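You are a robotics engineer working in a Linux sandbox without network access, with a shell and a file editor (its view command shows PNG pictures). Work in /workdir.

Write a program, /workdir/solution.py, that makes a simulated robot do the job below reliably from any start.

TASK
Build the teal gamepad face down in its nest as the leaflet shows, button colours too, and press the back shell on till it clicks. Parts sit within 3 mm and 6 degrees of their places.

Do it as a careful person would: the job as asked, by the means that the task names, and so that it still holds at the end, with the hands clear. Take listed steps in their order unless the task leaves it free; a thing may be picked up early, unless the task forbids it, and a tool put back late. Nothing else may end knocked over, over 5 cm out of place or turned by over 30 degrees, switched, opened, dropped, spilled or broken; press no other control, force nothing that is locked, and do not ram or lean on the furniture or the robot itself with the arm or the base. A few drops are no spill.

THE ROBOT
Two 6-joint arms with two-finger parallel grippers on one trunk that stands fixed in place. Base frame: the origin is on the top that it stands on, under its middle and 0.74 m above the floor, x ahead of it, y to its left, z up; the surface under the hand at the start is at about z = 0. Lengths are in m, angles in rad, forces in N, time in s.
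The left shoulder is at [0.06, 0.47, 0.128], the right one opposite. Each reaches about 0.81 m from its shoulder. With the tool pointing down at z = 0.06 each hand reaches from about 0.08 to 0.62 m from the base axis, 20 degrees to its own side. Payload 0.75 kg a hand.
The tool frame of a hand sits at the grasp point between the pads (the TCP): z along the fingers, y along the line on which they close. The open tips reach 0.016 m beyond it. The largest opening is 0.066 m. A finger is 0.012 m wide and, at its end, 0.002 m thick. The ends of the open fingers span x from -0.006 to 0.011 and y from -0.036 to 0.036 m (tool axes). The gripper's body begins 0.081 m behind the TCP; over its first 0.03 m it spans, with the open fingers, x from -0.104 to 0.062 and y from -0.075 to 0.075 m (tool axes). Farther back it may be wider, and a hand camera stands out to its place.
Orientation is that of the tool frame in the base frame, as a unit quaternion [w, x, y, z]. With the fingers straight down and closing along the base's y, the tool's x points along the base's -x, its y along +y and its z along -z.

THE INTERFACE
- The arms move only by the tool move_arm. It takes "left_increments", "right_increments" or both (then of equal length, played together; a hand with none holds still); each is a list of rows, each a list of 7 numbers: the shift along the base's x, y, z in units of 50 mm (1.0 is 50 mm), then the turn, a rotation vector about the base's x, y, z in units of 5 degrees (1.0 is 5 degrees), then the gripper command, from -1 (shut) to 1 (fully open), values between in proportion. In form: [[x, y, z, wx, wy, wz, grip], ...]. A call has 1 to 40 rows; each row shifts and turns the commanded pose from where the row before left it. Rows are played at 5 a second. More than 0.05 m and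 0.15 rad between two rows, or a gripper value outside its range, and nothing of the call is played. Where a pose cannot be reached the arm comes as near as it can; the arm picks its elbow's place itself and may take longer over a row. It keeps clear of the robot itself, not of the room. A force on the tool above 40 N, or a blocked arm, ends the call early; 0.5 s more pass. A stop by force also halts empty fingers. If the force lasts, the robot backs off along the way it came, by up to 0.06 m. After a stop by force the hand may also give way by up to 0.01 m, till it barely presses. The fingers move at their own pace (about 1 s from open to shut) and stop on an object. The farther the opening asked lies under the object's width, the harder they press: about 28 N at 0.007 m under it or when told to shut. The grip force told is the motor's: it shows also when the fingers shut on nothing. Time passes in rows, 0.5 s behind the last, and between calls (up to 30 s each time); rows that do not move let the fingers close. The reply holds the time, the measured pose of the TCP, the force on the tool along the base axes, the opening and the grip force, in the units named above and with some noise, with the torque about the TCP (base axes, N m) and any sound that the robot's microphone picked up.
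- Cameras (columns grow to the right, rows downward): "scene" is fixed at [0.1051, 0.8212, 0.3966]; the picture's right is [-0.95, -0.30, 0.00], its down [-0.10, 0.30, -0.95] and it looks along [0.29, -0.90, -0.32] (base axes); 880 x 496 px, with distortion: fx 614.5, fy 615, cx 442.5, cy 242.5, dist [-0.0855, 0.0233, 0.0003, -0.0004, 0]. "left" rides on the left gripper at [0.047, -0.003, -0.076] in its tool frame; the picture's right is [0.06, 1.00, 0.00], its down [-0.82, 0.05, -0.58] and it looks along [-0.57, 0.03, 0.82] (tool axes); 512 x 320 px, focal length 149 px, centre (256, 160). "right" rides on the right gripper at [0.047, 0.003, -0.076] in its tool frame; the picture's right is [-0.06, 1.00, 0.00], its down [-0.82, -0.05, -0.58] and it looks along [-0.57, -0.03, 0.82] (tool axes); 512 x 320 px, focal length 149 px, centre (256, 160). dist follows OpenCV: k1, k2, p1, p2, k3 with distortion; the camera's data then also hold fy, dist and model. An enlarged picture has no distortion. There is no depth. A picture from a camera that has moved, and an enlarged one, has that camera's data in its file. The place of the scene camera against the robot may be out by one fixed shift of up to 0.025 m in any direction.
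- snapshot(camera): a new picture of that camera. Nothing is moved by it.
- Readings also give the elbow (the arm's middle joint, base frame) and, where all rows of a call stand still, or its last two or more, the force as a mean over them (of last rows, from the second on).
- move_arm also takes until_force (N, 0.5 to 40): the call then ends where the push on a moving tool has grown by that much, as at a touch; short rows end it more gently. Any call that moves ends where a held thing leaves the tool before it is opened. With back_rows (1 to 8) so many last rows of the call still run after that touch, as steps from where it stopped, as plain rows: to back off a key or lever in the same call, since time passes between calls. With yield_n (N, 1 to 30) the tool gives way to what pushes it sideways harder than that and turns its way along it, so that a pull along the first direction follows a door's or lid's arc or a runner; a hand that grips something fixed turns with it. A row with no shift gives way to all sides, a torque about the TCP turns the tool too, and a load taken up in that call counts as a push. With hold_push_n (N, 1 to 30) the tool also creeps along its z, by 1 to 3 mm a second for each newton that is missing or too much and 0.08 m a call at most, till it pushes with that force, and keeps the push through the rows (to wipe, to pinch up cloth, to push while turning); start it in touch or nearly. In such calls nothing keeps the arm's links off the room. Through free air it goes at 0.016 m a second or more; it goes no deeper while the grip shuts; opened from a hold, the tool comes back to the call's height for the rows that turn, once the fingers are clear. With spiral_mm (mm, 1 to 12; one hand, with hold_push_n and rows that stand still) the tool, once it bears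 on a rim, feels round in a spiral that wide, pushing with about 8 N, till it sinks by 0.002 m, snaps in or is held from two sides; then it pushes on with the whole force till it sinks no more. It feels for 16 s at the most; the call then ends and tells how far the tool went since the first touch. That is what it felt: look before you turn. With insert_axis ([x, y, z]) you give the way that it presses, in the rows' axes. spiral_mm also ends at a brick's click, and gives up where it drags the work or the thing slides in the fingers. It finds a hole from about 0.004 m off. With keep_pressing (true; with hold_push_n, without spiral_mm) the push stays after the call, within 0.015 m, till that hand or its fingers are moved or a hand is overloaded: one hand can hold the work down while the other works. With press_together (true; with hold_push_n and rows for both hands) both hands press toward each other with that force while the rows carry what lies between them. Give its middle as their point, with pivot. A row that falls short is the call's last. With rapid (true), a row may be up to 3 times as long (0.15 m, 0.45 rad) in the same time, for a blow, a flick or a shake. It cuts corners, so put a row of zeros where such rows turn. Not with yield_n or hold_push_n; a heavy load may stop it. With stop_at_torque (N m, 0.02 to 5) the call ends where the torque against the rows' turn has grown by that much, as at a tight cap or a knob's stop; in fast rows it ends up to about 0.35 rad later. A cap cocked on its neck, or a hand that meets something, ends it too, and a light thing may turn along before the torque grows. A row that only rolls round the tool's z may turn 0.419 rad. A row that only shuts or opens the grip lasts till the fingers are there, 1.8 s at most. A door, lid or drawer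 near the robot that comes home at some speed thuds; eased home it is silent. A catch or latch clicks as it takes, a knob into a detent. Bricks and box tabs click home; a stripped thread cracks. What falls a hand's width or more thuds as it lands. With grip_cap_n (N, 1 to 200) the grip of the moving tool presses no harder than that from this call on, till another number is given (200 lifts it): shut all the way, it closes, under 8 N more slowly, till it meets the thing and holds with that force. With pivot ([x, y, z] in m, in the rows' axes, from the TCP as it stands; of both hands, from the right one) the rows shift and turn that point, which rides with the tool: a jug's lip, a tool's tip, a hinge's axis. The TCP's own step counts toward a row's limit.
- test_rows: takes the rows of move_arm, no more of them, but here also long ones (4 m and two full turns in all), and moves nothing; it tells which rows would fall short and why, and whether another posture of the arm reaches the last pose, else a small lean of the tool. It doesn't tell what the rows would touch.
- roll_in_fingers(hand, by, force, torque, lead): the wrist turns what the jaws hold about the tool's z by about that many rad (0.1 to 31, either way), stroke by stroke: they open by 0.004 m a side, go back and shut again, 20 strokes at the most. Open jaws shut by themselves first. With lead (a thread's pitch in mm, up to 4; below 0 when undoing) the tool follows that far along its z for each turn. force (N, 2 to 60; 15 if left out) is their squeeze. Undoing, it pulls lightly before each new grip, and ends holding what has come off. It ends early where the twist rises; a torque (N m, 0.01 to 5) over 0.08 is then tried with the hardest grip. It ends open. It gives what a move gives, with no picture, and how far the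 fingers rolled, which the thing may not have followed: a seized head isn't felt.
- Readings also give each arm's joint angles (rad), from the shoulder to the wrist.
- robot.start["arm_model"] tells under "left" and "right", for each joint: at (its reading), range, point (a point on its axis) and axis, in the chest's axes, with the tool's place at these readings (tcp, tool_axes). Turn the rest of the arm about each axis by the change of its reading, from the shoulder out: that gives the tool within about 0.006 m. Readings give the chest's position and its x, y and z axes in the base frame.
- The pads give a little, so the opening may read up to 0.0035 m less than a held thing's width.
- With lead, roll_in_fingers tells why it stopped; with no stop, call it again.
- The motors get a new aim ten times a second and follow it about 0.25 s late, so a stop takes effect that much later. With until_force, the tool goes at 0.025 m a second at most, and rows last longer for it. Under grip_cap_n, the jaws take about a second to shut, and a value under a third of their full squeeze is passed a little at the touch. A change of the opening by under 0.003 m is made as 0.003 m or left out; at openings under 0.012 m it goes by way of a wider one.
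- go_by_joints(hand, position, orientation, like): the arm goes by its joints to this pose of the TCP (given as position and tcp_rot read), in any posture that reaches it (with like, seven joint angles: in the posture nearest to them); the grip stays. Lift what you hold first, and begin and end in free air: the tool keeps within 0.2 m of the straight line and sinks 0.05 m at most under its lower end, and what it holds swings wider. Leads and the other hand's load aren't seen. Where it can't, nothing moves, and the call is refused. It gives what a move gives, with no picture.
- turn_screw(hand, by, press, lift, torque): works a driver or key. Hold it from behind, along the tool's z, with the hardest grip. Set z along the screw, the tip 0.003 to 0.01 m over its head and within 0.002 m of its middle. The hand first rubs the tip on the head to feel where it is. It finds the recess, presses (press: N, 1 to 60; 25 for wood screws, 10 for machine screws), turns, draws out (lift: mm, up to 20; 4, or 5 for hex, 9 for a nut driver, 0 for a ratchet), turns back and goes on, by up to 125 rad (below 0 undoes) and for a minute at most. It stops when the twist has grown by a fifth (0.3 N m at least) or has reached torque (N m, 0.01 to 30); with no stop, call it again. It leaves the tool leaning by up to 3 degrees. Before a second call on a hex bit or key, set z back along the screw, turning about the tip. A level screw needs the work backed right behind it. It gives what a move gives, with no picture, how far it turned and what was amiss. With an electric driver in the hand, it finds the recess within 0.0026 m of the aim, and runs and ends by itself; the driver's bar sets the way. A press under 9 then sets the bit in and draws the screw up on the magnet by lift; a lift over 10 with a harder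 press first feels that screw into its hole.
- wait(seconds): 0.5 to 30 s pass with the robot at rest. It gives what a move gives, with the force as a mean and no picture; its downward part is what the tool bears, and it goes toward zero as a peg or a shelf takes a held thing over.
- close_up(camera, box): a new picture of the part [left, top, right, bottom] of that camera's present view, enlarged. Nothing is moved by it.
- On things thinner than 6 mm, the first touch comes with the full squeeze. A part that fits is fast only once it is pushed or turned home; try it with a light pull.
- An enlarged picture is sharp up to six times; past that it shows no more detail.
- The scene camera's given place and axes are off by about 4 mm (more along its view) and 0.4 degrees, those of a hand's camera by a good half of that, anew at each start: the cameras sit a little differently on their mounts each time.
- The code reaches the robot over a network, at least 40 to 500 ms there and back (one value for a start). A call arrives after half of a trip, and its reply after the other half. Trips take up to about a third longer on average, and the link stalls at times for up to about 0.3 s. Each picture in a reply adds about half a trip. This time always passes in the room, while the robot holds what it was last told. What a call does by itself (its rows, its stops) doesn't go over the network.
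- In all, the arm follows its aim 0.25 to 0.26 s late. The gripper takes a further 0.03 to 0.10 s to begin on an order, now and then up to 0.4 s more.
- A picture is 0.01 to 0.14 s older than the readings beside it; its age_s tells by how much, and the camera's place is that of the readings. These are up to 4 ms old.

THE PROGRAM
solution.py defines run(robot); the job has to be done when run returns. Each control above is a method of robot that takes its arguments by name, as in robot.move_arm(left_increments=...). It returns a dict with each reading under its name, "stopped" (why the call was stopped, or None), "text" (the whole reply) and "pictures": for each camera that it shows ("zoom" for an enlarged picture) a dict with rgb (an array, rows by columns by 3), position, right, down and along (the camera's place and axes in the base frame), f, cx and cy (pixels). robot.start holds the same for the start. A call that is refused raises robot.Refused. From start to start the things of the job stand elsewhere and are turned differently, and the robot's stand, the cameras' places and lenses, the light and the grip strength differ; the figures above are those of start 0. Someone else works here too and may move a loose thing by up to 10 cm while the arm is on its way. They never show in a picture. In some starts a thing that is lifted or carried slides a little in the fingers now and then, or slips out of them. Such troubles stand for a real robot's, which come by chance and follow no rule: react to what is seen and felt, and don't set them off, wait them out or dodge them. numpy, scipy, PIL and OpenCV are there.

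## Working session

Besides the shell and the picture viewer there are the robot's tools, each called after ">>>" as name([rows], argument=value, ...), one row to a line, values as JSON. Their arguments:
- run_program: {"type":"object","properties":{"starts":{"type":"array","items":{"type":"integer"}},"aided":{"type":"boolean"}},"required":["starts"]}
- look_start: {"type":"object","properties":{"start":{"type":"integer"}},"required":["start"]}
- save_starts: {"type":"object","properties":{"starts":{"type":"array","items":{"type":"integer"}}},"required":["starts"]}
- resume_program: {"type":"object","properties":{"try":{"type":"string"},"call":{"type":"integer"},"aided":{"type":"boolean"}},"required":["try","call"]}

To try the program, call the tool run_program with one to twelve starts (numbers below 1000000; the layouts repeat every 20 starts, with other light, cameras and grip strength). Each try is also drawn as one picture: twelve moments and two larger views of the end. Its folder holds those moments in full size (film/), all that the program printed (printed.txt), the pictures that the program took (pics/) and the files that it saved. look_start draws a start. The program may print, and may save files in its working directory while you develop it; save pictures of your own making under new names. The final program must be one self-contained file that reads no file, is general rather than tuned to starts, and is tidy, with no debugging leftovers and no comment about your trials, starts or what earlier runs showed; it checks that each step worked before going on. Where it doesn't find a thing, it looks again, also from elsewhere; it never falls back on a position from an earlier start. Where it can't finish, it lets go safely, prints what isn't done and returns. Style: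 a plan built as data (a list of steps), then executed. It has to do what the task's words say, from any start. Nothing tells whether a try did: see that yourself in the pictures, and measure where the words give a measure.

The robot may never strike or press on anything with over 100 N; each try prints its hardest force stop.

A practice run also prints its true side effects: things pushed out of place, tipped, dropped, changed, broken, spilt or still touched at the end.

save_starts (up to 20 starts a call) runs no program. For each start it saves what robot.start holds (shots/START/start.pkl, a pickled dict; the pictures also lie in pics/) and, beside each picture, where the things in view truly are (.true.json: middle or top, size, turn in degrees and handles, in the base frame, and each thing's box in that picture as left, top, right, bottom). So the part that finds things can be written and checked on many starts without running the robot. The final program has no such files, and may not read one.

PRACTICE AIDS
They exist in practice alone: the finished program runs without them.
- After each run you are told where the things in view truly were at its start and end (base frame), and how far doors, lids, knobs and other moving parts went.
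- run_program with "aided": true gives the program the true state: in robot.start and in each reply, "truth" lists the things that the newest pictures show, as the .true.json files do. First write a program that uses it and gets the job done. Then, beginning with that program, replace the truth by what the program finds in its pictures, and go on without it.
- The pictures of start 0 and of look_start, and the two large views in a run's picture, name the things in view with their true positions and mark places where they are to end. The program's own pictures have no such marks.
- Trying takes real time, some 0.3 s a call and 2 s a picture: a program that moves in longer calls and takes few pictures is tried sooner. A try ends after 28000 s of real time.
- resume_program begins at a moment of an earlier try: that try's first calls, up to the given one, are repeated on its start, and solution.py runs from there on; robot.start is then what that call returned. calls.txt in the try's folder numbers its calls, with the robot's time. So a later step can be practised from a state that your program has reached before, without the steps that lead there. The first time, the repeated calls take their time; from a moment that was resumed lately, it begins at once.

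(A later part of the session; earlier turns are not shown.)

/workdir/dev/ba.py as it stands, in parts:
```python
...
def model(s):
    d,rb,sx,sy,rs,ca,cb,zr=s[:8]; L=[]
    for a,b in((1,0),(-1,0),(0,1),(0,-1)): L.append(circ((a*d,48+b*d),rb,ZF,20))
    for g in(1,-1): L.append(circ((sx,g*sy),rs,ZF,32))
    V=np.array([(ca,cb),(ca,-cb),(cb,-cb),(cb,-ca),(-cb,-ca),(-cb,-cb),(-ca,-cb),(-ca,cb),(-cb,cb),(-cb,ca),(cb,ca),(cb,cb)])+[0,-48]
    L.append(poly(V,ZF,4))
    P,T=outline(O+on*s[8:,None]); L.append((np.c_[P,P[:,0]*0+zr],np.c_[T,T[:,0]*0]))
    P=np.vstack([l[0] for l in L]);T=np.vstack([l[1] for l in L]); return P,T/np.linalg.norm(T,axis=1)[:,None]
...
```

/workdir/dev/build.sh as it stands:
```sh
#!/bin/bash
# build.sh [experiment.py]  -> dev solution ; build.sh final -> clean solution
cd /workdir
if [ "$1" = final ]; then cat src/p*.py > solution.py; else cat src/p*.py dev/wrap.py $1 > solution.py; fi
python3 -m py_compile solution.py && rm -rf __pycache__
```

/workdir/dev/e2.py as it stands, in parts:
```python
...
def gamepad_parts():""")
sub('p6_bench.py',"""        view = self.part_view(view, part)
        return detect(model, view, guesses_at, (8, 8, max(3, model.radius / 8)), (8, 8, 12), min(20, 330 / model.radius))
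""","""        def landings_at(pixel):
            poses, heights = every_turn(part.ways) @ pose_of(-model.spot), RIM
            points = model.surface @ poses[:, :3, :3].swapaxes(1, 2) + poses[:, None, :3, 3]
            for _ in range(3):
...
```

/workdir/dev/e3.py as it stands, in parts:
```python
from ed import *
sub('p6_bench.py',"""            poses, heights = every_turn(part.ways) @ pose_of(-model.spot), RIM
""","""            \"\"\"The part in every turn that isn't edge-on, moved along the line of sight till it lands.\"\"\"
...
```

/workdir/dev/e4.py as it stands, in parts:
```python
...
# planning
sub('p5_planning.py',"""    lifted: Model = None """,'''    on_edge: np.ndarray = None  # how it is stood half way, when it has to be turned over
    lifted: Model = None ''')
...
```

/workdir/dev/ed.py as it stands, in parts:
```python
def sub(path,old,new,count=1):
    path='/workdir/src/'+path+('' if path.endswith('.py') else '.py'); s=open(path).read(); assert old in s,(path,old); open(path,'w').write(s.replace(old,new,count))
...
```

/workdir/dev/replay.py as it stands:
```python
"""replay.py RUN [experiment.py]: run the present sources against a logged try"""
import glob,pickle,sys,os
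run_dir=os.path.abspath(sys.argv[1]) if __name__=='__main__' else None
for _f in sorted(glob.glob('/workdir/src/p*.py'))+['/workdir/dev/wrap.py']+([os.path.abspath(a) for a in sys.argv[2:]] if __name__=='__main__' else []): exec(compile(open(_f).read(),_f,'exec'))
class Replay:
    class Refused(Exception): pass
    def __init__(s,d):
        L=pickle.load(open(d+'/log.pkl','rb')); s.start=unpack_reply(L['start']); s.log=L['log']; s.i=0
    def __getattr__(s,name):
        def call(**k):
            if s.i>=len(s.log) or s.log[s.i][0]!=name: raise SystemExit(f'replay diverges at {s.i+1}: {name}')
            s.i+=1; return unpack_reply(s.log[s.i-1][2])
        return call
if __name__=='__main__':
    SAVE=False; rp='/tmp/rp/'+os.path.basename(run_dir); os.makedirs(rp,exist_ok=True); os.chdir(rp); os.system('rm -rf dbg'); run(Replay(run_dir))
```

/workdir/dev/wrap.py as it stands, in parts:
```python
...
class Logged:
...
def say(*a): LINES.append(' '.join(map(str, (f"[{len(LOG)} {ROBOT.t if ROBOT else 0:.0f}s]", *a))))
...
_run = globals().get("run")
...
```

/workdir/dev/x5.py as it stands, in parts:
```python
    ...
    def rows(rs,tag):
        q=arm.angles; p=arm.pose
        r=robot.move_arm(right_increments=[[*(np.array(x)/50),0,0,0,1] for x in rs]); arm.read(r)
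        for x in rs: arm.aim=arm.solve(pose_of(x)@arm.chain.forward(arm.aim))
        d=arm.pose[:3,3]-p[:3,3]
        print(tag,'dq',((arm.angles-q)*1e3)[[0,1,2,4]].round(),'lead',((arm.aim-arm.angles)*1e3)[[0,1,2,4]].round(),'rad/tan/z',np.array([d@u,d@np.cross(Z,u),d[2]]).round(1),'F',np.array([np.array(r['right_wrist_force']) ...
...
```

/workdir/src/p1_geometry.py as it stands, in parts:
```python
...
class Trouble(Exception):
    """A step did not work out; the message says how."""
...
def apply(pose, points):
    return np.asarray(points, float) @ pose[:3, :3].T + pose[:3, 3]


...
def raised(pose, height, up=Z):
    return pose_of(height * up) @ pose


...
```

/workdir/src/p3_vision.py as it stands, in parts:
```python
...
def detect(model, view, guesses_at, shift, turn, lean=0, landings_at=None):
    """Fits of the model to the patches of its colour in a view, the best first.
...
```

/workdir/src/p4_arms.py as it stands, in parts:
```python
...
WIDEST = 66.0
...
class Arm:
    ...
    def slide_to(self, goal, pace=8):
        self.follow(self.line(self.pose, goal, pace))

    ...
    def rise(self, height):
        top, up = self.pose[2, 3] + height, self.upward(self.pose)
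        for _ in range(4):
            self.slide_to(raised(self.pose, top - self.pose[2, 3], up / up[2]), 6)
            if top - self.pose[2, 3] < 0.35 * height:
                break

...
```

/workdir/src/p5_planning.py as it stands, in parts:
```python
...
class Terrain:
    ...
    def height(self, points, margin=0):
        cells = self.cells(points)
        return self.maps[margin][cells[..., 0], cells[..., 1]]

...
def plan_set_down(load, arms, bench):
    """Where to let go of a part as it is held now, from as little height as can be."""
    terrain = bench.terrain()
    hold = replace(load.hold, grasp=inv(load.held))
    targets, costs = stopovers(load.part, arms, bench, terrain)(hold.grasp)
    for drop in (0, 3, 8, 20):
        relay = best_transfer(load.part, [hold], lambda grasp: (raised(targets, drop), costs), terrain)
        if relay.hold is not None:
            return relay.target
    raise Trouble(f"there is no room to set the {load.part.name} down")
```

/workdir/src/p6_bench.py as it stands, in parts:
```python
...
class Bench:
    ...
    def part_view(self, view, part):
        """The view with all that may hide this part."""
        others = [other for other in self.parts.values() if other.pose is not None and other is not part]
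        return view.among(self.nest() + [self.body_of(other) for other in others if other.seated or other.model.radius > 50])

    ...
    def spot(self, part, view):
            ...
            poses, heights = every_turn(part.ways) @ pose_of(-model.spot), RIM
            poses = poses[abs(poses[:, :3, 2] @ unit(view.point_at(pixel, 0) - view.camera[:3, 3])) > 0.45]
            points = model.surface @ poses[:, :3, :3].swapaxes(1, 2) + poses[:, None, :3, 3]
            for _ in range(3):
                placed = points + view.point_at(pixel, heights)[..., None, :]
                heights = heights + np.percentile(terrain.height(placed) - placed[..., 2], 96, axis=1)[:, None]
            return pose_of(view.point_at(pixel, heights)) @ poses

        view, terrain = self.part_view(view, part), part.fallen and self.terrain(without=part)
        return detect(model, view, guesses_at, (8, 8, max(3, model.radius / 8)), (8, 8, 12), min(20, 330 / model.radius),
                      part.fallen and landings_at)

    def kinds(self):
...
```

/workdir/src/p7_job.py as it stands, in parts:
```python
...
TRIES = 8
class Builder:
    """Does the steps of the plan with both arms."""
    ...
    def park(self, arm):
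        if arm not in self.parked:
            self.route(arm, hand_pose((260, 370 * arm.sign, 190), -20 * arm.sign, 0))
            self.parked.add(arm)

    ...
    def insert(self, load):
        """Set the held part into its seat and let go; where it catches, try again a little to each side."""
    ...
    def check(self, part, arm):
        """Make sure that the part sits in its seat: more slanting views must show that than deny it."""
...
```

```bash
cd /workdir; sed -n 261,500p src/p7_job*; cat dev/wrap.py dev/x_drop.py dev/res.sh
```

```text
    def draw_out(self, arm, height):
        """Lift the load. Part way in its seat it is first lined up, lest it hook the shell; a captive one stays in."""
        part, seat = arm.load.part, self.nearby_seat(arm)
        if seat is not None:
            lined_up = raised(seat, part.entry + 1) @ inv(arm.load.held)
            if part.captive or norm(gap(lined_up, arm.pose)[:2]) > 1:
                arm.slide_to(lined_up, 3)
            if part.captive:
                return arm.slide_to(raised(lined_up, 4), 3)
        arm.rise(height)

    def measure_load(self, arm):
        """Find how the part sits in the fingers now; gives the view, or None if it can't be made out."""
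        load, model = arm.load, arm.load.part.model
        view = arm.look(model.corners(arm.pose @ load.held, 9))
        hand = arm.pose
        expected = hand @ load.held
        fit = track(model, view, belief(expected, (1.5, 0.6, 1), (1, 1.5, 3), hand[:3, :3]), 3)
        if fit.quality < 0.8:
            swung = hand @ turned(Y, np.arange(-30, 31, 10)) @ load.held
            slid = track(model, view, belief(expected, (5, 0.6, 5), (2, 15, 4), hand[:3, :3]), 7, swung)
            fit = slid if slid.quality > fit.quality + 0.12 and slid.found > 1.25 * fit.found else fit
        if fit.quality < 0.45:
            return None
        load.held = inv(hand) @ (fit.pose if load.part.ways == 1 else spun_like(fit.pose, expected))
        return view

    def measure_turn(self, arm):
        """Find how a part is turned that shows this only when lifted, and plan its carry anew."""
        load, part = arm.load, arm.load.part
        view = self.measure_load(arm)
        if view is None:
            raise Trouble(f"the {part.name} can't be made out in the fingers")
        pose = arm.pose @ load.held
        fits = [refine(part.lifted, start, view, FINE[2:], belief(start, 0.5, (1, 1, 4)))
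                for start in pose @ turned(Z, np.arange(-45, 45, 5))]
        turn = inv(pose) @ spun_like(pose, max(fits, key=lambda fit: fit.quality).pose)
        load.held = load.held @ turn
        hold = replace(load.hold, grasp=inv(turn) @ load.hold.grasp)
        arm.load = replace(plan_transfer(part, [hold], self.arms, self.bench), held=load.held)

    def measure_shell(self, arm, hover):
        """The front shell's pose as this arm finds it, from as near to a pose as the load allows."""
        bench, load = self.bench, arm.load
        if self.captured(arm):
            shell = self.see_shell(arm, [(load.part.model.solids, arm.pose @ load.held)])
            return bench.shell if shell is None else shell
        shifts = grid((0, -40, 40, -80, 80), (0, -40, 40, -80, 80), 12)
        shifts[0] = 0
        hands = pose_of(shifts) @ hover
        usable = arm.reaches(hands) & (free_room(arm, hands, bench.terrain()) >= 8) | ~shifts.any(1)

        def merit(hand):
            view = bench.shell_view(arm.preview(hand), [(load.part.model.solids, hand @ load.held)])
            return min(150, len(visible_edges(bench.shell_model, bench.shell, view)[0])) - 0.6 * norm(gap(hand, hover))

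        for hand in sorted(hands[usable], key=merit, reverse=True)[:3]:
            if norm(gap(hand, arm.pose) * [1, 1, 1, 99, 99, 99]) > 10:
                self.travel(arm, hand, exact=True)
            shell = self.see_shell(arm, [(load.part.model.solids, arm.pose @ load.held)])
            if shell is not None:
                return shell
        raise Trouble("the front shell is not where it was")

    def insert(self, load):
        """Set the held part into its seat and let go; where it catches, try again a little to each side."""
        part, arm = load.part, load.hold.arm
        seat, hover = inv(self.bench.shell) @ raised(load.target, -part.release), part.entry + 18
        depth = part.release - 1.5
        for attempt, (ahead, aside) in enumerate(INSERTION_SHIFTS):
            shell = self.measure_shell(arm, raised(self.bench.shell @ seat @ inv(load.held), hover))
            above = raised(shell @ seat @ inv(load.held), hover)
            if norm(gap(above, arm.pose)[:3]) > 12 and not self.captured(arm):
                self.travel(arm, above, exact=True)
            seen = self.measure_load(arm)
            slip = gap(inv(load.held), load.hold.grasp)
            if seen is None or np.degrees(norm(slip[3:5])) > 15:
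                raise Trouble(f"the {part.name} has shifted in the fingers")
            goal = shell @ seat @ inv(load.held)
            across = unit(goal[:3, 1] * (X + Y))
            goal = pose_of(ahead * np.cross(across, Z) + aside * across) @ goal
            height = depth + arm.descend(raised(goal, depth), part.entry + 0.8 - depth)
            if height < part.release + 0.6 + 0.25 * attempt:
                self.let_go(arm)
                return
            if part.captive:
                self.measure_load(arm)
            self.draw_out(arm, hover - height)
        raise Trouble(f"the {part.name} does not go into its place")

    def let_go(self, arm):
        load, arm.load = arm.load, None
        load.part.pose = arm.pose @ load.held
        arm.set_grip(min(load.hold.width + 5, WIDEST))
        arm.rise(max(10, apply(load.part.pose, load.part.model.points)[:, 2].max() + 18 - arm.pose[2, 3]))

    def set_down(self, load):
        arm = load.hold.arm
        self.travel(arm, raised(load.target @ inv(load.held), 25), exact=True)
        self.measure_load(arm)
        if arm.descend(raised(load.target @ inv(load.held), -1), 4) > 12 and self.setbacks < 3:
            arm.rise(20)
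            raise Trouble(f"something is in the way under the {load.part.name}")
        self.let_go(arm)

    def check(self, part, arm):
        """Make sure that the part sits in its seat: more slanting views must show that than deny it."""
        bench, model, votes = self.bench, part.model, 0
        middle = pose_of(model.middle)
        sights = [(150 + model.radius, 35, bearing) for bearing in (None, 60 * arm.sign, -60 * arm.sign, -130 * arm.sign)]
        for _ in self.visits(apply(bench.shell @ part.seat, model.middle), sights, [arm]):
            shell = self.see_shell(arm, [(model.solids, bench.shell @ part.seat)])
            seat = (bench.shell if shell is None else shell) @ part.seat
            view = bench.part_view(arm.look(model.corners(seat, 8)), part)
            fit = track(model, view, belief(seat, 1.5, 4), 5)
            error = gap(fit.pose @ middle, seat @ middle)
            sight = unit((seat @ middle)[:3, 3] - view.camera[:3, 3])
            across, along = norm(np.cross(error[:3], sight)), abs(error[:3] @ sight)
            askew = np.degrees(max(norm(error[3:5]), abs(error[5]) * (part.ways == 1)))
            if fit.quality > 0.5:
                votes += 1 if across < (3 if shell is None else 1.7) and along < 4 and askew < 4.5 else -1
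            if votes > 0:
                part.seated = True
                return
        raise Trouble(f"the {part.name} does not sit right")

    def clear_hands(self):
        """Set down what is still held, and give up the place of what has slipped out."""
        for arm in self.arms:
            load = arm.load
            if load:
                arm.set_grip(0)
                if not arm.holds(load.hold.width):
                    load.part.lose(arm.pose[:3, 3])
                    load.part.fallen, arm.load = True, None
                elif self.captured(arm):
                    arm.descend(self.nearby_seat(arm) @ inv(load.held), load.part.entry)
                    self.let_go(arm)
                else:
                    load.target = plan_set_down(load, self.arms, self.bench)
                    self.set_down(load)

    def recover(self):
        self.clear_hands()
        if self.bench.leaflet is not None and not self.bench.closed():
            self.find_shell()

    # ---- the steps of the assembly

    def install(self, name):
        part = self.bench.parts[name]
        for arm in self.arms:
            arm.clicked = False
        while part.stopovers < 8:
            self.locate(part)
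            load = self.pick(part)
            if load.final:
                self.insert(load)
                return self.check(part, load.hold.arm)
            self.set_down(load)
            part.stopovers += 1
        raise Trouble(f"the {name} can't be brought within reach of its place")

    def press_home(self, name):
        """Press the part down with shut fingers until it clicks; if it won't, have it set on anew."""
        part = self.bench.parts[name]
        if not part.seated:
            self.install(name)
        for spot in LABEL + grid([0], (0, 15, -15)):
            place = apply(self.bench.shell @ part.seat, spot)
            hands = hand_pose(place, *(a.ravel() for a in np.meshgrid(np.arange(-180, 180, 15), (0, -5, -10, -15))))
            arm = min(self.arms, key=lambda arm: strain(arm, hands).min())
            hand = hands[strain(arm, hands).argmin()]
            arm.grip = 0
            self.travel(arm, raised(hand, 25), exact=True)
            arm.set_grip(0)
            height = arm.descend(raised(hand, -4), 8) - 4
            if height < part.entry - 3 and not arm.clicked:
                arm.press()
            arm.rise(30)
            if any(arm.clicked for arm in self.arms):
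                print(f"The {name} has clicked home.")
                return
        part.seated = False
        raise Trouble(f"the {name} does not click home")

    def stand_clear(self):
        self.clear_hands()
        for arm in sorted(self.arms, key=lambda arm: arm.pose[2, 3]):
            self.park(arm)

    def attempt(self, action, *arguments):
        """Do a step, recovering and starting over after trouble; tells whether it got done."""
        for self.setbacks in range(TRIES):
            try:
                if self.setbacks:
                    self.recover()
                getattr(self, action)(*arguments)
                return True
            except Exception as trouble:
                print(f"Trouble: {trouble}.")
        return False


PLAN = [
    ("calibrate",),
    ("find_leaflet",),
    ("read_leaflet",),
    ("survey",),
    ("install", "red button"),
    ("install", "yellow button"),
    ("install", "blue button"),
    ("install", "green button"),
    ("install", "cross"),
    ("install", "left pad"),
    ("install", "right pad"),
    ("install", "left motor"),
    ("install", "right motor"),
    ("install", "main board"),
    ("install", "battery"),
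    ("install", "back shell"),
    ("press_home", "back shell"),
]


def run(robot):
    builder = Builder(robot)
    for done, step in enumerate(PLAN):
        if not builder.attempt(*step):
            print("Not done:", "; ".join(" ".join(step).replace("_", " ") for step in PLAN[done:]))
            break
    if not builder.attempt("stand_clear"):
        print("Not done: the hands are not clear of the work.")


# ===== dev wrapper =====
import pickle, time, traceback, sys, os
np.set_printoptions(precision=2, suppress=True, linewidth=200)
LOG = []; DBG = []; SAVE = True
def ps(T): return f"{T[:3,3].round(1)} tilt {tilt_of(T):.1f} yaw {heading_of(T[:3,0]):.1f}"
def pack(r):
    r = dict(r)
    if r.get('pictures'):
        r['pictures'] = {k: {**p, 'rgb': cv2.imencode('.png', p['rgb'], [cv2.IMWRITE_PNG_COMPRESSION, 1])[1]} for k, p in r['pictures'].items()}
    return r
def unpack_reply(r):
    r = dict(r)
    if r.get('pictures'):
        r['pictures'] = {k: {**p, 'rgb': cv2.imdecode(p['rgb'], 1)} for k, p in r['pictures'].items()}
    return r
class Logged:
    def __init__(s, robot): s.r = robot; s.start = robot.start; s.Refused = robot.Refused; s.t = 0
    def __getattr__(s, name):
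        if name.startswith('__'): raise AttributeError(name)
        def call(**k):
            if s.t > 2300: raise KeyboardInterrupt('dev time limit')
            r = getattr(s.r, name)(**k); LOG.append((name, k, pack(r))); s.t = r.get('time_s', s.t)
            if r.get('stopped'): say('STOPPED', r['stopped'])
            if r.get('heard'): say('HEARD', r['heard'])
            return r
        return call
    def __reduce__(s): return (str, ('robot',))
ROBOT = None
_print = print; LINES = []
def say(*a): LINES.append(' '.join(map(str, (f"[{len(LOG)} {ROBOT.t if ROBOT else 0:.0f}s]", *a))))
def print(*a, **k):
    if ROBOT and sys.exc_info()[0] and not isinstance(sys.exc_info()[1], Trouble): a = (*a, 'BUG', traceback.format_exc()[-700:])
    if ROBOT: say('>>>', *a); _print(f"[{len(LOG)}]", *a, **k)
    else: _print(*a, **k)
def draw(view, items, s=1, gam=0.7, text=''):
    im = (255*np.clip(view.rgb[..., ::-1]/255, 0, 1)**gam).astype(np.uint8); im = cv2.resize(im, None, fx=s, fy=s, interpolation=cv2.INTER_CUBIC)
    for model, pose in items:
        if isinstance(model, list):
            for so in model:
                h = cv2.convexHull(np.round(np.clip(view.project(apply(pose, so.points))*s-0.5, -4000, 4000)*8).astype(np.int32)); cv2.polylines(im, [h], True, (0, 200, 255), 1, cv2.LINE_AA, 3)
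            continue
        e, a = visible_edges(model, pose, view)
        if len(e) == 0: continue
        sc = view.scale_at(apply(pose, model.middle))
        n, t, st = match_edges(e, a, pose, view, max(2, .4*sc)); uv = view.project(apply(pose, e['at'])); miss = abs(((t-uv)*n).sum(1))
        for p, m, w in zip(uv, miss, st): cv2.circle(im, tuple(np.round((p*s-0.5)*8).astype(int)), 6, (0, 255, 0) if m < max(.8, .2*sc) and w > 0.3 else (255, 0, 255), -1, cv2.LINE_AA, 3)
    cv2.putText(im, text, (3, 14), 0, 0.45, (0, 255, 255), 1)
    return im
_look = Arm.look
VIEWS = {}; LOOKS = []
def look(self, *a, **k):
    v = _look(self, *a, **k); v.call = len(LOG); v.arm = self.side; v.angles = self.angles
    B = BUILDER.bench
    LOOKS.append(dict(call=v.call, who=who(), arm=self.side, camera=v.camera, hand=self.pose, opening=self.opening, balance=self.balance, shell=B.shell, leaflet=B.leaflet,
                      offsets=self.offsets, mount=self.mount, angles=self.angles, grip=self.grip,
                      parts={n: (p.pose, p.score, p.seated, p.seat) for n, p in B.parts.items()}))
    return v
Arm.look = look
_refine = refine
def refine(model, pose, view, *a, **k):
    f = _refine(model, pose, view, *a, **k)
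    for v in [view]:
        if hasattr(v, 'call'):
            key = (v.call, id(model))
            if key not in VIEWS or VIEWS[key][0] < f.quality:
                VIEWS[key] = (f.quality, cv2.imencode('.jpg', draw(v, [(model, f.pose)], text=f"{v.call} {v.arm[0]} q{f.quality:.2f} n{f.count} {ps(f.pose)}"), [1, 88])[1])
    return f
_run = globals().get("run")
def run(robot):
    global ROBOT
    t = time.time(); ROBOT = Logged(robot)
    try: globals().get('experiment', _run)(ROBOT)
    except BaseException: traceback.print_exc(file=sys.stdout)
    finally:
        if SAVE: pickle.dump(dict(start=pack(robot.start), log=LOG), open('log.pkl', 'wb'))
        pickle.dump(KEEP, open('keep.pkl', 'wb')); pickle.dump(LOOKS, open('looks.pkl', 'wb'))
        os.makedirs('dbg', exist_ok=True); seen = {}
        for (c, _), (q, b) in VIEWS.items():
            seen[c] = seen.get(c, -1)+1; open(f'dbg/{c:04d}_{seen[c]}.jpg', 'wb').write(b.tobytes())
        print('sim', round(ROBOT.t), 'real', round(time.time()-t), 'cpu', round(time.process_time())); open('dev.txt', 'w').write('\n'.join(LINES)+'\n')

def _wrap(cls, name, after=None, before=None):
    f = getattr(cls, name) if cls else globals()[name]
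    def g(*a, **k):
        if before: before(*a, **k)
        r = f(*a, **k)
        if after: after(r, *a, **k)
        return r
    setattr(cls, name, g) if cls else globals().__setitem__(name, g)
D6 = np.array([1, 1, 1, 57.3, 57.3, 57.3])
def gs(g): return str((g*D6).round(1))
def hs(h): return f"az {heading_of(np.cross(h[:3,1], Z)):.0f} lean {(180-tilt_of(h))*np.sign(h[2,0]):.0f}"
def who(): return next((fr.function for fr in inspect.stack(0)[2:9] if fr.function in ('search', 'find_shell', 'pick', 'approach', 'measure_load', 'see_shell', 'check', 'confirm', 'insert', 'set_down', 'press_home')), '')
import inspect
KEEP = []
_wrap(Builder, '__init__', lambda r, s, robot: globals().__setitem__('BUILDER', s))
_wrap(Builder, 'calibrate', lambda r, s: say('shell', ps(s.bench.shell)))
_wrap(Builder, 'survey', lambda r, s: say('survey', *[f"{n}:{p.score:.2f}" for n, p in s.bench.parts.items()]))
_wrap(Builder, 'install', before=lambda s, n: say('=====', n))
_wrap(Builder, 'press_home', before=lambda s, n: say('===== press'))
_wrap(Builder, 'confirm', lambda r, s, p: say('located', ps(p.pose), f"s{p.score:.2f}") if r else say('not confirmed', p.last_place.round()))
_wrap(None, 'plan_transfer', lambda t, p, *a: say('plan', t.hold.arm.side, 'final' if t.final else f'RELAY {t.target[:3,3].round()}', f"c{t.cost:.1f} w{t.hold.width} o{t.hold.opening}", 'pick', hs(p.pose@t.hold.grasp) if p.pose is not None else '-', 'put', hs(t.target@t.hold.grasp), f"q3 {t.hold.arm.chain.inverse(t.target@t.hold.grasp)[2]:.2f}"))
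_wrap(Arm, 'set_grip', lambda r, s, o: o == 0 and say(f'  grip {s.opening:.1f}'))
_wrap(Builder, 'measure_turn', lambda r, s, a: say('  turn', ps(a.pose@a.load.held)))
STEPS = []
_wrap(Arm, 'slide_to', lambda r, s, g, *a: STEPS.append((gap(s.pose, g)[2], s.push, s.pose)))
def _desc(r, s, g, entry=0):
    say(f'  down {who()} left {r:.1f}', gs(gap(s.pose, g)), ' '.join(f"{gap(p, g)[2]:.1f}/{norm(gap(p, g)[:2]):.1f}/{f:.0f}" for _, f, p in STEPS))
_wrap(Arm, 'descend', _desc, before=lambda *a: STEPS.clear())
_wrap(Arm, 'press', lambda r, s: say('  press', s.clicked, ' '.join(f"{p[2,3]:.1f}/{f:.0f}" for _, f, p in STEPS)), before=lambda *a: STEPS.clear())
def _keep(f, m, v, prior, *a):
    if not hasattr(v, 'arm'): return
    w = who(); arm = [a for a in BUILDER.arms if a.side == v.arm][0]; g = gap(f.pose, prior[0]); extra = ''
    if w == 'measure_load': g = np.r_[g[:3] @ arm.pose[:3, :3], g[3:] @ arm.pose[:3, :3]]
    if w == 'check':
        e = gap(f.pose@pose_of(m.middle), prior[0]@pose_of(m.middle))[:3]; sg = unit(apply(prior[0], m.middle)-v.camera[:3, 3]); extra = f"across {norm(np.cross(e, sg)):.1f} along {e@sg:.1f}"
    say(f'  {w} q{f.quality:.2f} n{f.count}', gs(g), extra)
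    names = [n for n, p in BUILDER.bench.parts.items() if m is p.model]
    KEEP.append(dict(call=v.call, who=w, name=names[0] if names else 'shell', arm=v.arm, camera=v.camera, hand=arm.pose, opening=arm.opening,
                     balance=arm.balance, prior=prior[0], pose=f.pose, q=f.quality, shell=BUILDER.bench.shell))
_wrap(None, 'track', _keep)

# ===== drop statistics =====
DROP = dict(armed=False)
_play = Arm.play
def play(self, aims, rests=1):
    if DROP['armed'] and self.load and len(aims) > 3:
        DROP['armed'] = False
        k = int(DROP['rng'].integers(1, len(aims)))
        tools = self.chain.forward(np.array([self.aim, *aims])) @ inv(TIP); rows = []
        for n, (before, after) in enumerate(zip(tools, tools[1:])):
            step = gap(after, before); count = int(max(norm(step[:3]) / 48, norm(step[3:]) / 0.145)) + 1
            g = -1.0 if n < k else min(1.0, 2*(self.opening+10)/WIDEST-1)
            rows += [(np.r_[step[:3] / 50, np.degrees(step[3:]) / 5] / count).tolist() + [g]] * count
            if n > k+1: break
        self.read(self.robot.move_arm(**{f"{self.side}_increments": rows[-40:]}))
        self.aim = aims[n]; self.way = np.zeros(6)
        say('DROPPED at', self.pose[:3, 3].round())
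        raise Trouble('test drop')
    return _play(self, aims, rests)
Arm.play = play
def experiment(robot):
    b = Builder(robot); B = b.bench
    DROP['rng'] = np.random.default_rng(int(abs(robot.start['left_position'][0]*1e4)+abs(robot.start['right_position'][1]*1e4)))
    for step in PLAN[:4]:
        if not b.attempt(*step): return
    names = ['cross', 'left pad', 'battery', 'main board', 'back shell']
    for name in names:
        part = B.parts[name]; say('=====', name)
        try:
            for n in range(5):
                if part.pose is None or not b.confirm(part): say('LOST', name); break
                if n == 4: break
                load = b.pick(part); arm = load.hold.arm; DROP['armed'] = True
                try: b.travel(arm, raised(B.shell @ part.seat @ inv(load.held), part.entry+18) if load.final else raised(load.target @ inv(load.held), 25))
                except Trouble: pass
                if DROP['armed']: DROP['armed'] = False; b.clear_hands(); continue
                arm.load = None; here = arm.pose[:3, 3]*(X+Y); part.lose(here)
                for off in ((0, 0, 10), (40, 60, 10), (40, -60, 10), (-50, 0, 10)):
                    for a in b.visits(here+off, [(230, 20, None)]):
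                        v = a.look(here+off+grid((-90, 90), (-90, 90))); say('view', len(LOG))
                        for fit in B.spot(part, v):
                            if fit.score > DOUBTFUL: B.note(part, fit)
                    if part.score > SURE: break
                say('landed', name, ps(part.pose) if part.pose is not None else None, f'{part.score:.2f}')
            else: continue
            if part.pose is None:
                for a in b.visits(here+10*Z, [(170, 25, None), (170, 30, 90), (170, 30, -90), (200, 5, None)]):
                    a.look(here+grid((-70, 70), (-70, 70))); say('extra', len(LOG))
        except Trouble as t:
            print('T', name, t)
            try: b.clear_hands()
            except Trouble as t: print('T2', t); return
#!/bin/bash
# res.sh RUN CALL 'first step name' [n steps] : build a solution that resumes a logged try
cat > /tmp/x_res.py <<P

def experiment(robot):
    RUN, CALL, FIRST, N = "$1", $2, "$3", ${4:-99}
    L = pickle.load(open(f'/workdir/runs/{RUN}/log.pkl', 'rb')); K = pickle.load(open(f'/workdir/runs/{RUN}/looks.pkl', 'rb'))
    robot.start = unpack_reply(L['start']); b = Builder(robot); B = b.bench
    for arm in b.arms:
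        tool = arm.chain.forward(arm.aim) @ inv(TIP)
        for name, kw, reply in L['log'][:CALL]:
            rows = kw.get(f'{arm.side}_increments', [])
            for r in rows: tool = moved(tool, np.r_[np.array(r[:3])*50, np.radians(np.array(r[3:6])*5)]); arm.grip = (r[6]+1)/2*WIDEST
            if name == 'move_arm':
                arm.read(reply)
                if rows and reply['stopped']: tool = arm.chain.forward(arm.angles-DROOP) @ inv(TIP)
        arm.aim = arm.solve(tool @ TIP); arm.clicked = False
        k = [k for k in K if k['arm'] == arm.side and k['call'] <= CALL][-1]
        arm.offsets, arm.mount, arm.balance = k['offsets'], k['mount'], k['balance']
    k = [k for k in K if k['call'] <= CALL][-1]; B.shell, B.leaflet = k['shell'], k['leaflet']
    first = [i for i, s in enumerate(PLAN) if s[-1] == FIRST][0]
    for n, (pose, score, seated, seat) in k['parts'].items():
        p = B.parts[n]; p.pose, p.score, p.seat, p.last_place = pose, score, seat, B.shell[:3, 3]
        p.seated = n in [s[-1] for s in PLAN[:first]]
    for step in PLAN[first:first+N]:
        if not b.attempt(*step): print('Not done', step); break
    b.attempt('stand_clear')
P
/workdir/dev/build.sh /tmp/x_res.py
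```

```bash
cd /workdir/dev; cat ed.py; cat t11.py; cat t20.py; cat seg.sh ins.py; cat lv.py
```

```text
def sub(path,old,new,count=1):
    path='/workdir/src/'+path+('' if path.endswith('.py') else '.py'); s=open(path).read(); assert old in s,(path,old); open(path,'w').write(s.replace(old,new,count))
def cut(path,start,end,new):
    path='/workdir/src/'+path+('' if path.endswith('.py') else '.py'); s=open(path).read(); i=s.index(start); j=s.index(end,i+1) if end else len(s); open(path,'w').write(s[:i]+new+s[j:])
"""detector regression: t11.py RUN... ; confirm views and search views"""
from lv import *
from replay import _print
import re,time,json
def truth(run):
    s=int(run.split('start')[1])%20
    return json.load(open(f'/workdir/shots/{s}/pics/000_scene.true.json'))['things']
def step_at(run):
    out=[]
    for l in open(f'/workdir/runs/{run}/dev.txt'):
        m=re.match(r'\[(\d+) .*===== (.*)',l)
        if m: out.append((int(m[1]),m[2]))
    return lambda c:([n for k,n in out if k<c] or [None])[-1]
if __name__=='__main__':
  for run in sys.argv[2:]:
    at=step_at(run); t0=time.process_time(); out=[]
    for c,k in looks(run).items():
        if k['who']=='confirm' and sys.argv[1]=='c' and abs(k['shell'][0,3])<600:
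            B,v=state(run,c); n=at(c); p=B.parts['back shell' if n=='press' else n]; mid=apply(p.pose,p.model.middle)
            f=[f for f in B.spot(p,v) if norm(apply(f.pose,p.model.middle)-mid)<15+p.model.radius]
            out.append(f"{c}:{n[:3]}{n[-6:-4]}"+(f" {f[0].score:.2f} t{tilt_of(f[0].pose):.0f}" if f else ' -'))
        if k['who']=='search' and sys.argv[1]=='s' and c<80:
            B,v=state(run,c); T=truth(run)
            for p in {p.model:p for p in B.parts.values() if not p.seated}.values():
                for f in B.spot(p,v):
                    if f.score>.45:
                        mid=apply(f.pose,p.model.middle); w=p.name.split()[-1]; w={'button':p.name.split()[0]+' pad','pad':'contact','board':'main','shell':'back'}.get(w,w)
                        d=min([norm((mid-np.array(t['centre'])*1000)[:2]) for t in T if w in t['name']] or [999])
                        out.append(f"{p.name[:3] if 'butt' in p.name else p.name.split()[-1][:3]}{f.score*100:.0f}"+('' if d<15 else f'!FALSE({c},{mid.round()})'))
    _print(run,f'{time.process_time()-t0:.0f}s',' | '.join(out) if sys.argv[1]=='c' else ' '.join(sorted(out)),flush=True)
"""planner chains for a fallen main board"""
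from lv import *
from replay import _print
import time
b,v=builder('024_start16',405); B=b.bench; p=B.parts['main board']
def chain_from(pose):
    p.pose=pose; p.stopovers=0; out=[]
    for k in range(5):
        T=B.terrain(without=p); holds=[h for a in b.arms for h in holds_on(p,a,T)]
        try: t=plan_transfer(p,holds,b.arms,B)
        except Trouble as e: out.append('STUCK%d'%len(holds)); break
        out.append(f"{t.hold.arm.side[0]} w{t.hold.width} c{t.cost:.0f} [{hs(p.pose@t.hold.grasp)} > {hs(t.target@t.hold.grasp)}] "+('FINAL' if t.final else f"{t.target[:3,3].round()} t{tilt_of(t.target):.0f}"))
        if t.final: break
        p.pose=t.target; p.stopovers+=1
        if 84<tilt_of(p.pose)<86: p.pose=resting(p.model,p.pose@turned(Y,5),apply(p.pose,p.model.middle)*(X+Y)+apply(p.pose,p.model.points)[:,2].min()*Z)
    return out
for place,h in [((419,-126,6),180),((419,-126,6),0),((440,-130,6),60),((340,-250,6),90),((490,-250,0),180),((490,-250,0),0)]:
    t=time.time(); _print(place,h,*chain_from(resting(p.model,turned(Z,h)@turned(Y,180),np.array(place,float))),f'{time.time()-t:.0f}s',sep='\n    ')
#!/bin/bash
# seg.sh RUN 'from' 'to' : compact log
awk -v a="===== $2" -v b="===== $3" 'index($0,a){f=1} index($0,b){f=0} f' /workdir/runs/$1/dev.txt | sed 's/  */ /g' | awk '!/ down /{print substr($0,1,150); next} {n=split($0,a," "); printf "%s down %s left %s ...", a[1],a[4],a[6]; for(i=n-3;i<=n;i++) printf " %s",a[i]; print ""}'
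import re,sys,glob,collections
rows=collections.defaultdict(list)
for f in sorted(sum([glob.glob(f'/workdir/runs/{a}*/dev.txt') for a in sys.argv[1:]],[])):
    name=None; L=open(f).read().split('\n'); run=f.split('/')[-2][-2:]
    for i,l in enumerate(L):
        m=re.search('===== (.*)',l)
        if m: name=m.group(1).split()[-1]
        m=re.search(r'down insert left (\S+) \[(.*?)\] (.*)',l)
        if m:
            g=[float(x) for x in m.group(2).split()]; force=m.group(3).split()[-1].split('/')[-1]; res='ok'
            for k in L[i+1:]:
                if 'down insert' in k: res='RETRY'; break
                if 'Trouble' in k: res='BAD' if 'sit right' in k else 'NOGO'; break
                if '=====' in k: break
            rows[name].append((float(m.group(1))-1.5,(g[0]**2+g[1]**2)**.5,force,res,run))
for n,r in rows.items():
    r.sort(); ok=[x for x in r if x[3]=='ok']
    print(n,len(r),'ok heights',' '.join(f'{x[0]:.1f}' for x in ok[::max(1,len(ok)//8)]),'| top',' '.join(f'{x[0]:.1f}/{x[1]:.1f}/{x[2]}' for x in ok[-3:]))
    print('    ',' '.join(f'{x[3]}{x[4]}:{x[0]:.1f}/{x[1]:.1f}/{x[2]}' for x in r if x[3]!='ok'))
from replay import *
from replay import _print
sys.path.insert(0,'/workdir')
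_L={}
def log(run):
    if run not in _L: _L.clear(); _L[run]=pickle.load(open(f'/workdir/runs/{run}/log.pkl','rb'))['log']
    return _L[run]
def pic(run,c): return unpack_reply(log(run)[c-1][2])['pictures']['zoom']
def kept(run,test=lambda k:True):
    for k in pickle.load(open(f'/workdir/runs/{run}/keep.pkl','rb')):
        if test(k): yield k,View(pic(run,k['call']),k['camera'],k['balance'],[(fingers_model(round(k['opening'])).solids,k['hand'])])
def sheet(ims,cols=3,scale=1):
    ims=[cv2.resize(i,None,fx=scale,fy=scale,interpolation=cv2.INTER_AREA) for i in ims]; ims+=[ims[0]*0]*(-len(ims)%cols)
    if os.path.exists('/workdir/v/a.png'): os.remove('/workdir/v/a.png')
    cv2.imwrite('/workdir/v/a.png',np.vstack([np.hstack(ims[k:k+cols]) for k in range(0,len(ims),cols)]))

_K={}
def looks(run):
    if run not in _K: _K[run]={k['call']:k for k in pickle.load(open(f'/workdir/runs/{run}/looks.pkl','rb'))}
    return _K[run]
_B=[]
def state(run,c):
    """bench and view as they were at call c"""
    k=looks(run)[c]
    if not _B: _B.append(Bench())
    B=_B[0]; B.shell=k['shell']; B.leaflet=k['leaflet']
    for n,(pose,score,seated,seat) in k['parts'].items():
        p=B.parts[n]; p.pose,p.score,p.seated,p.seat=pose,score,seated,seat
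    return B,View(pic(run,c),k['camera'],k['balance'],[(fingers_model(round(k['opening'])).solids,k['hand'])])
def builder(run,c):
    class R: start=unpack_reply(pickle.load(open(f'/workdir/runs/{run}/log.pkl','rb'))['start'])
    b=Builder(R); B,v=state(run,c); b.bench=B
    for k in sorted(looks(run)):
        if k<=c:
            L=looks(run)[k]; a=[a for a in b.arms if a.side==L['arm']][0]
            a.offsets,a.mount,a.angles,a.opening,a.grip=L['offsets'],L['mount'],L['angles'],L['opening'],L['grip']
    return b,v
```

```bash
cd /workdir/dev; cat > /tmp/e.py <<'E'
from ed import *
sub('p5_planning','''    raise Trouble(f"there is no room to set the {load.part.name} down")
''','''    pose = hold.arm.pose @ load.held        # with no free place in reach, it is lowered where it is
    points = apply(pose, load.part.model.surface)
    return raised(pose, (terrain.height(points) - points[:, 2]).max())
''')
sub('p7_job','''            if part.captive:
                return arm.slide_to(raised(lined_up, 4), 3)
        arm.rise(height)''','''            if part.captive:
                arm.slide_to(raised(lined_up, 4), 3)
                return
        arm.rise(height)''')
sub('p7_job','''                self.insert(load)
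                return self.check(part, load.hold.arm)
''','''                self.insert(load)
                self.check(part, load.hold.arm)
                return
''')
sub('p7_job','''        for self.setbacks in range(TRIES):
            try:
                if self.setbacks:
''','''        for setbacks in range(TRIES):
            self.setbacks = setbacks
            try:
                if setbacks:
''')
sub('p6_bench','''        view, terrain = self.part_view(view, part), part.fallen and self.terrain(without=part)
        return detect(model, view, guesses_at, (8, 8, max(3, model.radius / 8)), (8, 8, 12), min(20, 330 / model.radius),
                      part.fallen and landings_at)
''','''        view = self.part_view(view, part)
        terrain = self.terrain(without=part) if part.fallen else None
        return detect(model, view, guesses_at, shift=(8, 8, max(3, model.radius / 8)), turn=(8, 8, 12),
                      lean=min(20, 330 / model.radius), landings_at=landings_at if part.fallen else None)
''')
E
python3 /tmp/e.py
cat > x_stress.py <<'E'

# ===== stress: open the fingers for a moment during chosen carries =====
DROP = dict(armed=False, todo=[])
_getattr = Logged.__getattr__
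def __getattr__(s, name):
    call = _getattr(s, name)
    if name != 'move_arm': return call
    def go(**k):
        (key, rows), = k.items()
        if DROP['armed'] and len(rows) > 4:
            DROP['armed'] = False; arm = DROP['arm']; n = int(DROP['rng'].integers(1, len(rows)-1)); rows = [list(r) for r in rows]
            while len(rows) < min(40, n+8): rows.append([0.0]*6+[rows[-1][6]])
            for r in rows[n:n+4]: r[6] = min(1.0, 2*(arm.opening+10)/WIDEST-1)
            say('DROP', arm.load.part.name, n, len(rows)); DROP['todo'].remove(arm.load.part.name)
            k = {key: rows}
        return call(**k)
    return go
Logged.__getattr__ = __getattr__
_travel = Builder.travel
def travel(self, arm, goal, exact=False):
    for other in self.arms:
        if other is not arm: self.park(other)
    DROP['armed'] = bool(arm.load and arm.load.part.name in DROP['todo']); DROP['arm'] = arm
    try: _travel(self, arm, goal, exact)
    finally: DROP['armed'] = False
Builder.travel = travel
def experiment(robot):
    rng = DROP['rng'] = np.random.default_rng(int(abs(robot.start['left_position'][0]*1e4)+abs(robot.start['right_position'][1]*1e4)))
    DROP['todo'] = ['main board', 'back shell'] + [str(n) for n in rng.choice(['left pad', 'right pad', 'left motor', 'right motor', 'battery', 'cross', 'blue button'], 1)]
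    say('todo', DROP['todo']); _run(robot)
E
sed -i 's/s.t > 2300/s.t > 3000/' wrap.py
./build.sh dev/x_stress.py; (python3 t11.py c 024_start12 024_start57 024_start70 > /tmp/t11c.txt 2>&1 &) ; ls ../runs | grep 024
```

```text
024_start12
024_start16
024_start19
024_start44
024_start51
024_start57
024_start62
024_start66
024_start70
024_start75Traceback (most recent call last):
  File "/tmp/e.py", line 1, in <module>
    from ed import *
ModuleNotFoundError: No module named 'ed'
```

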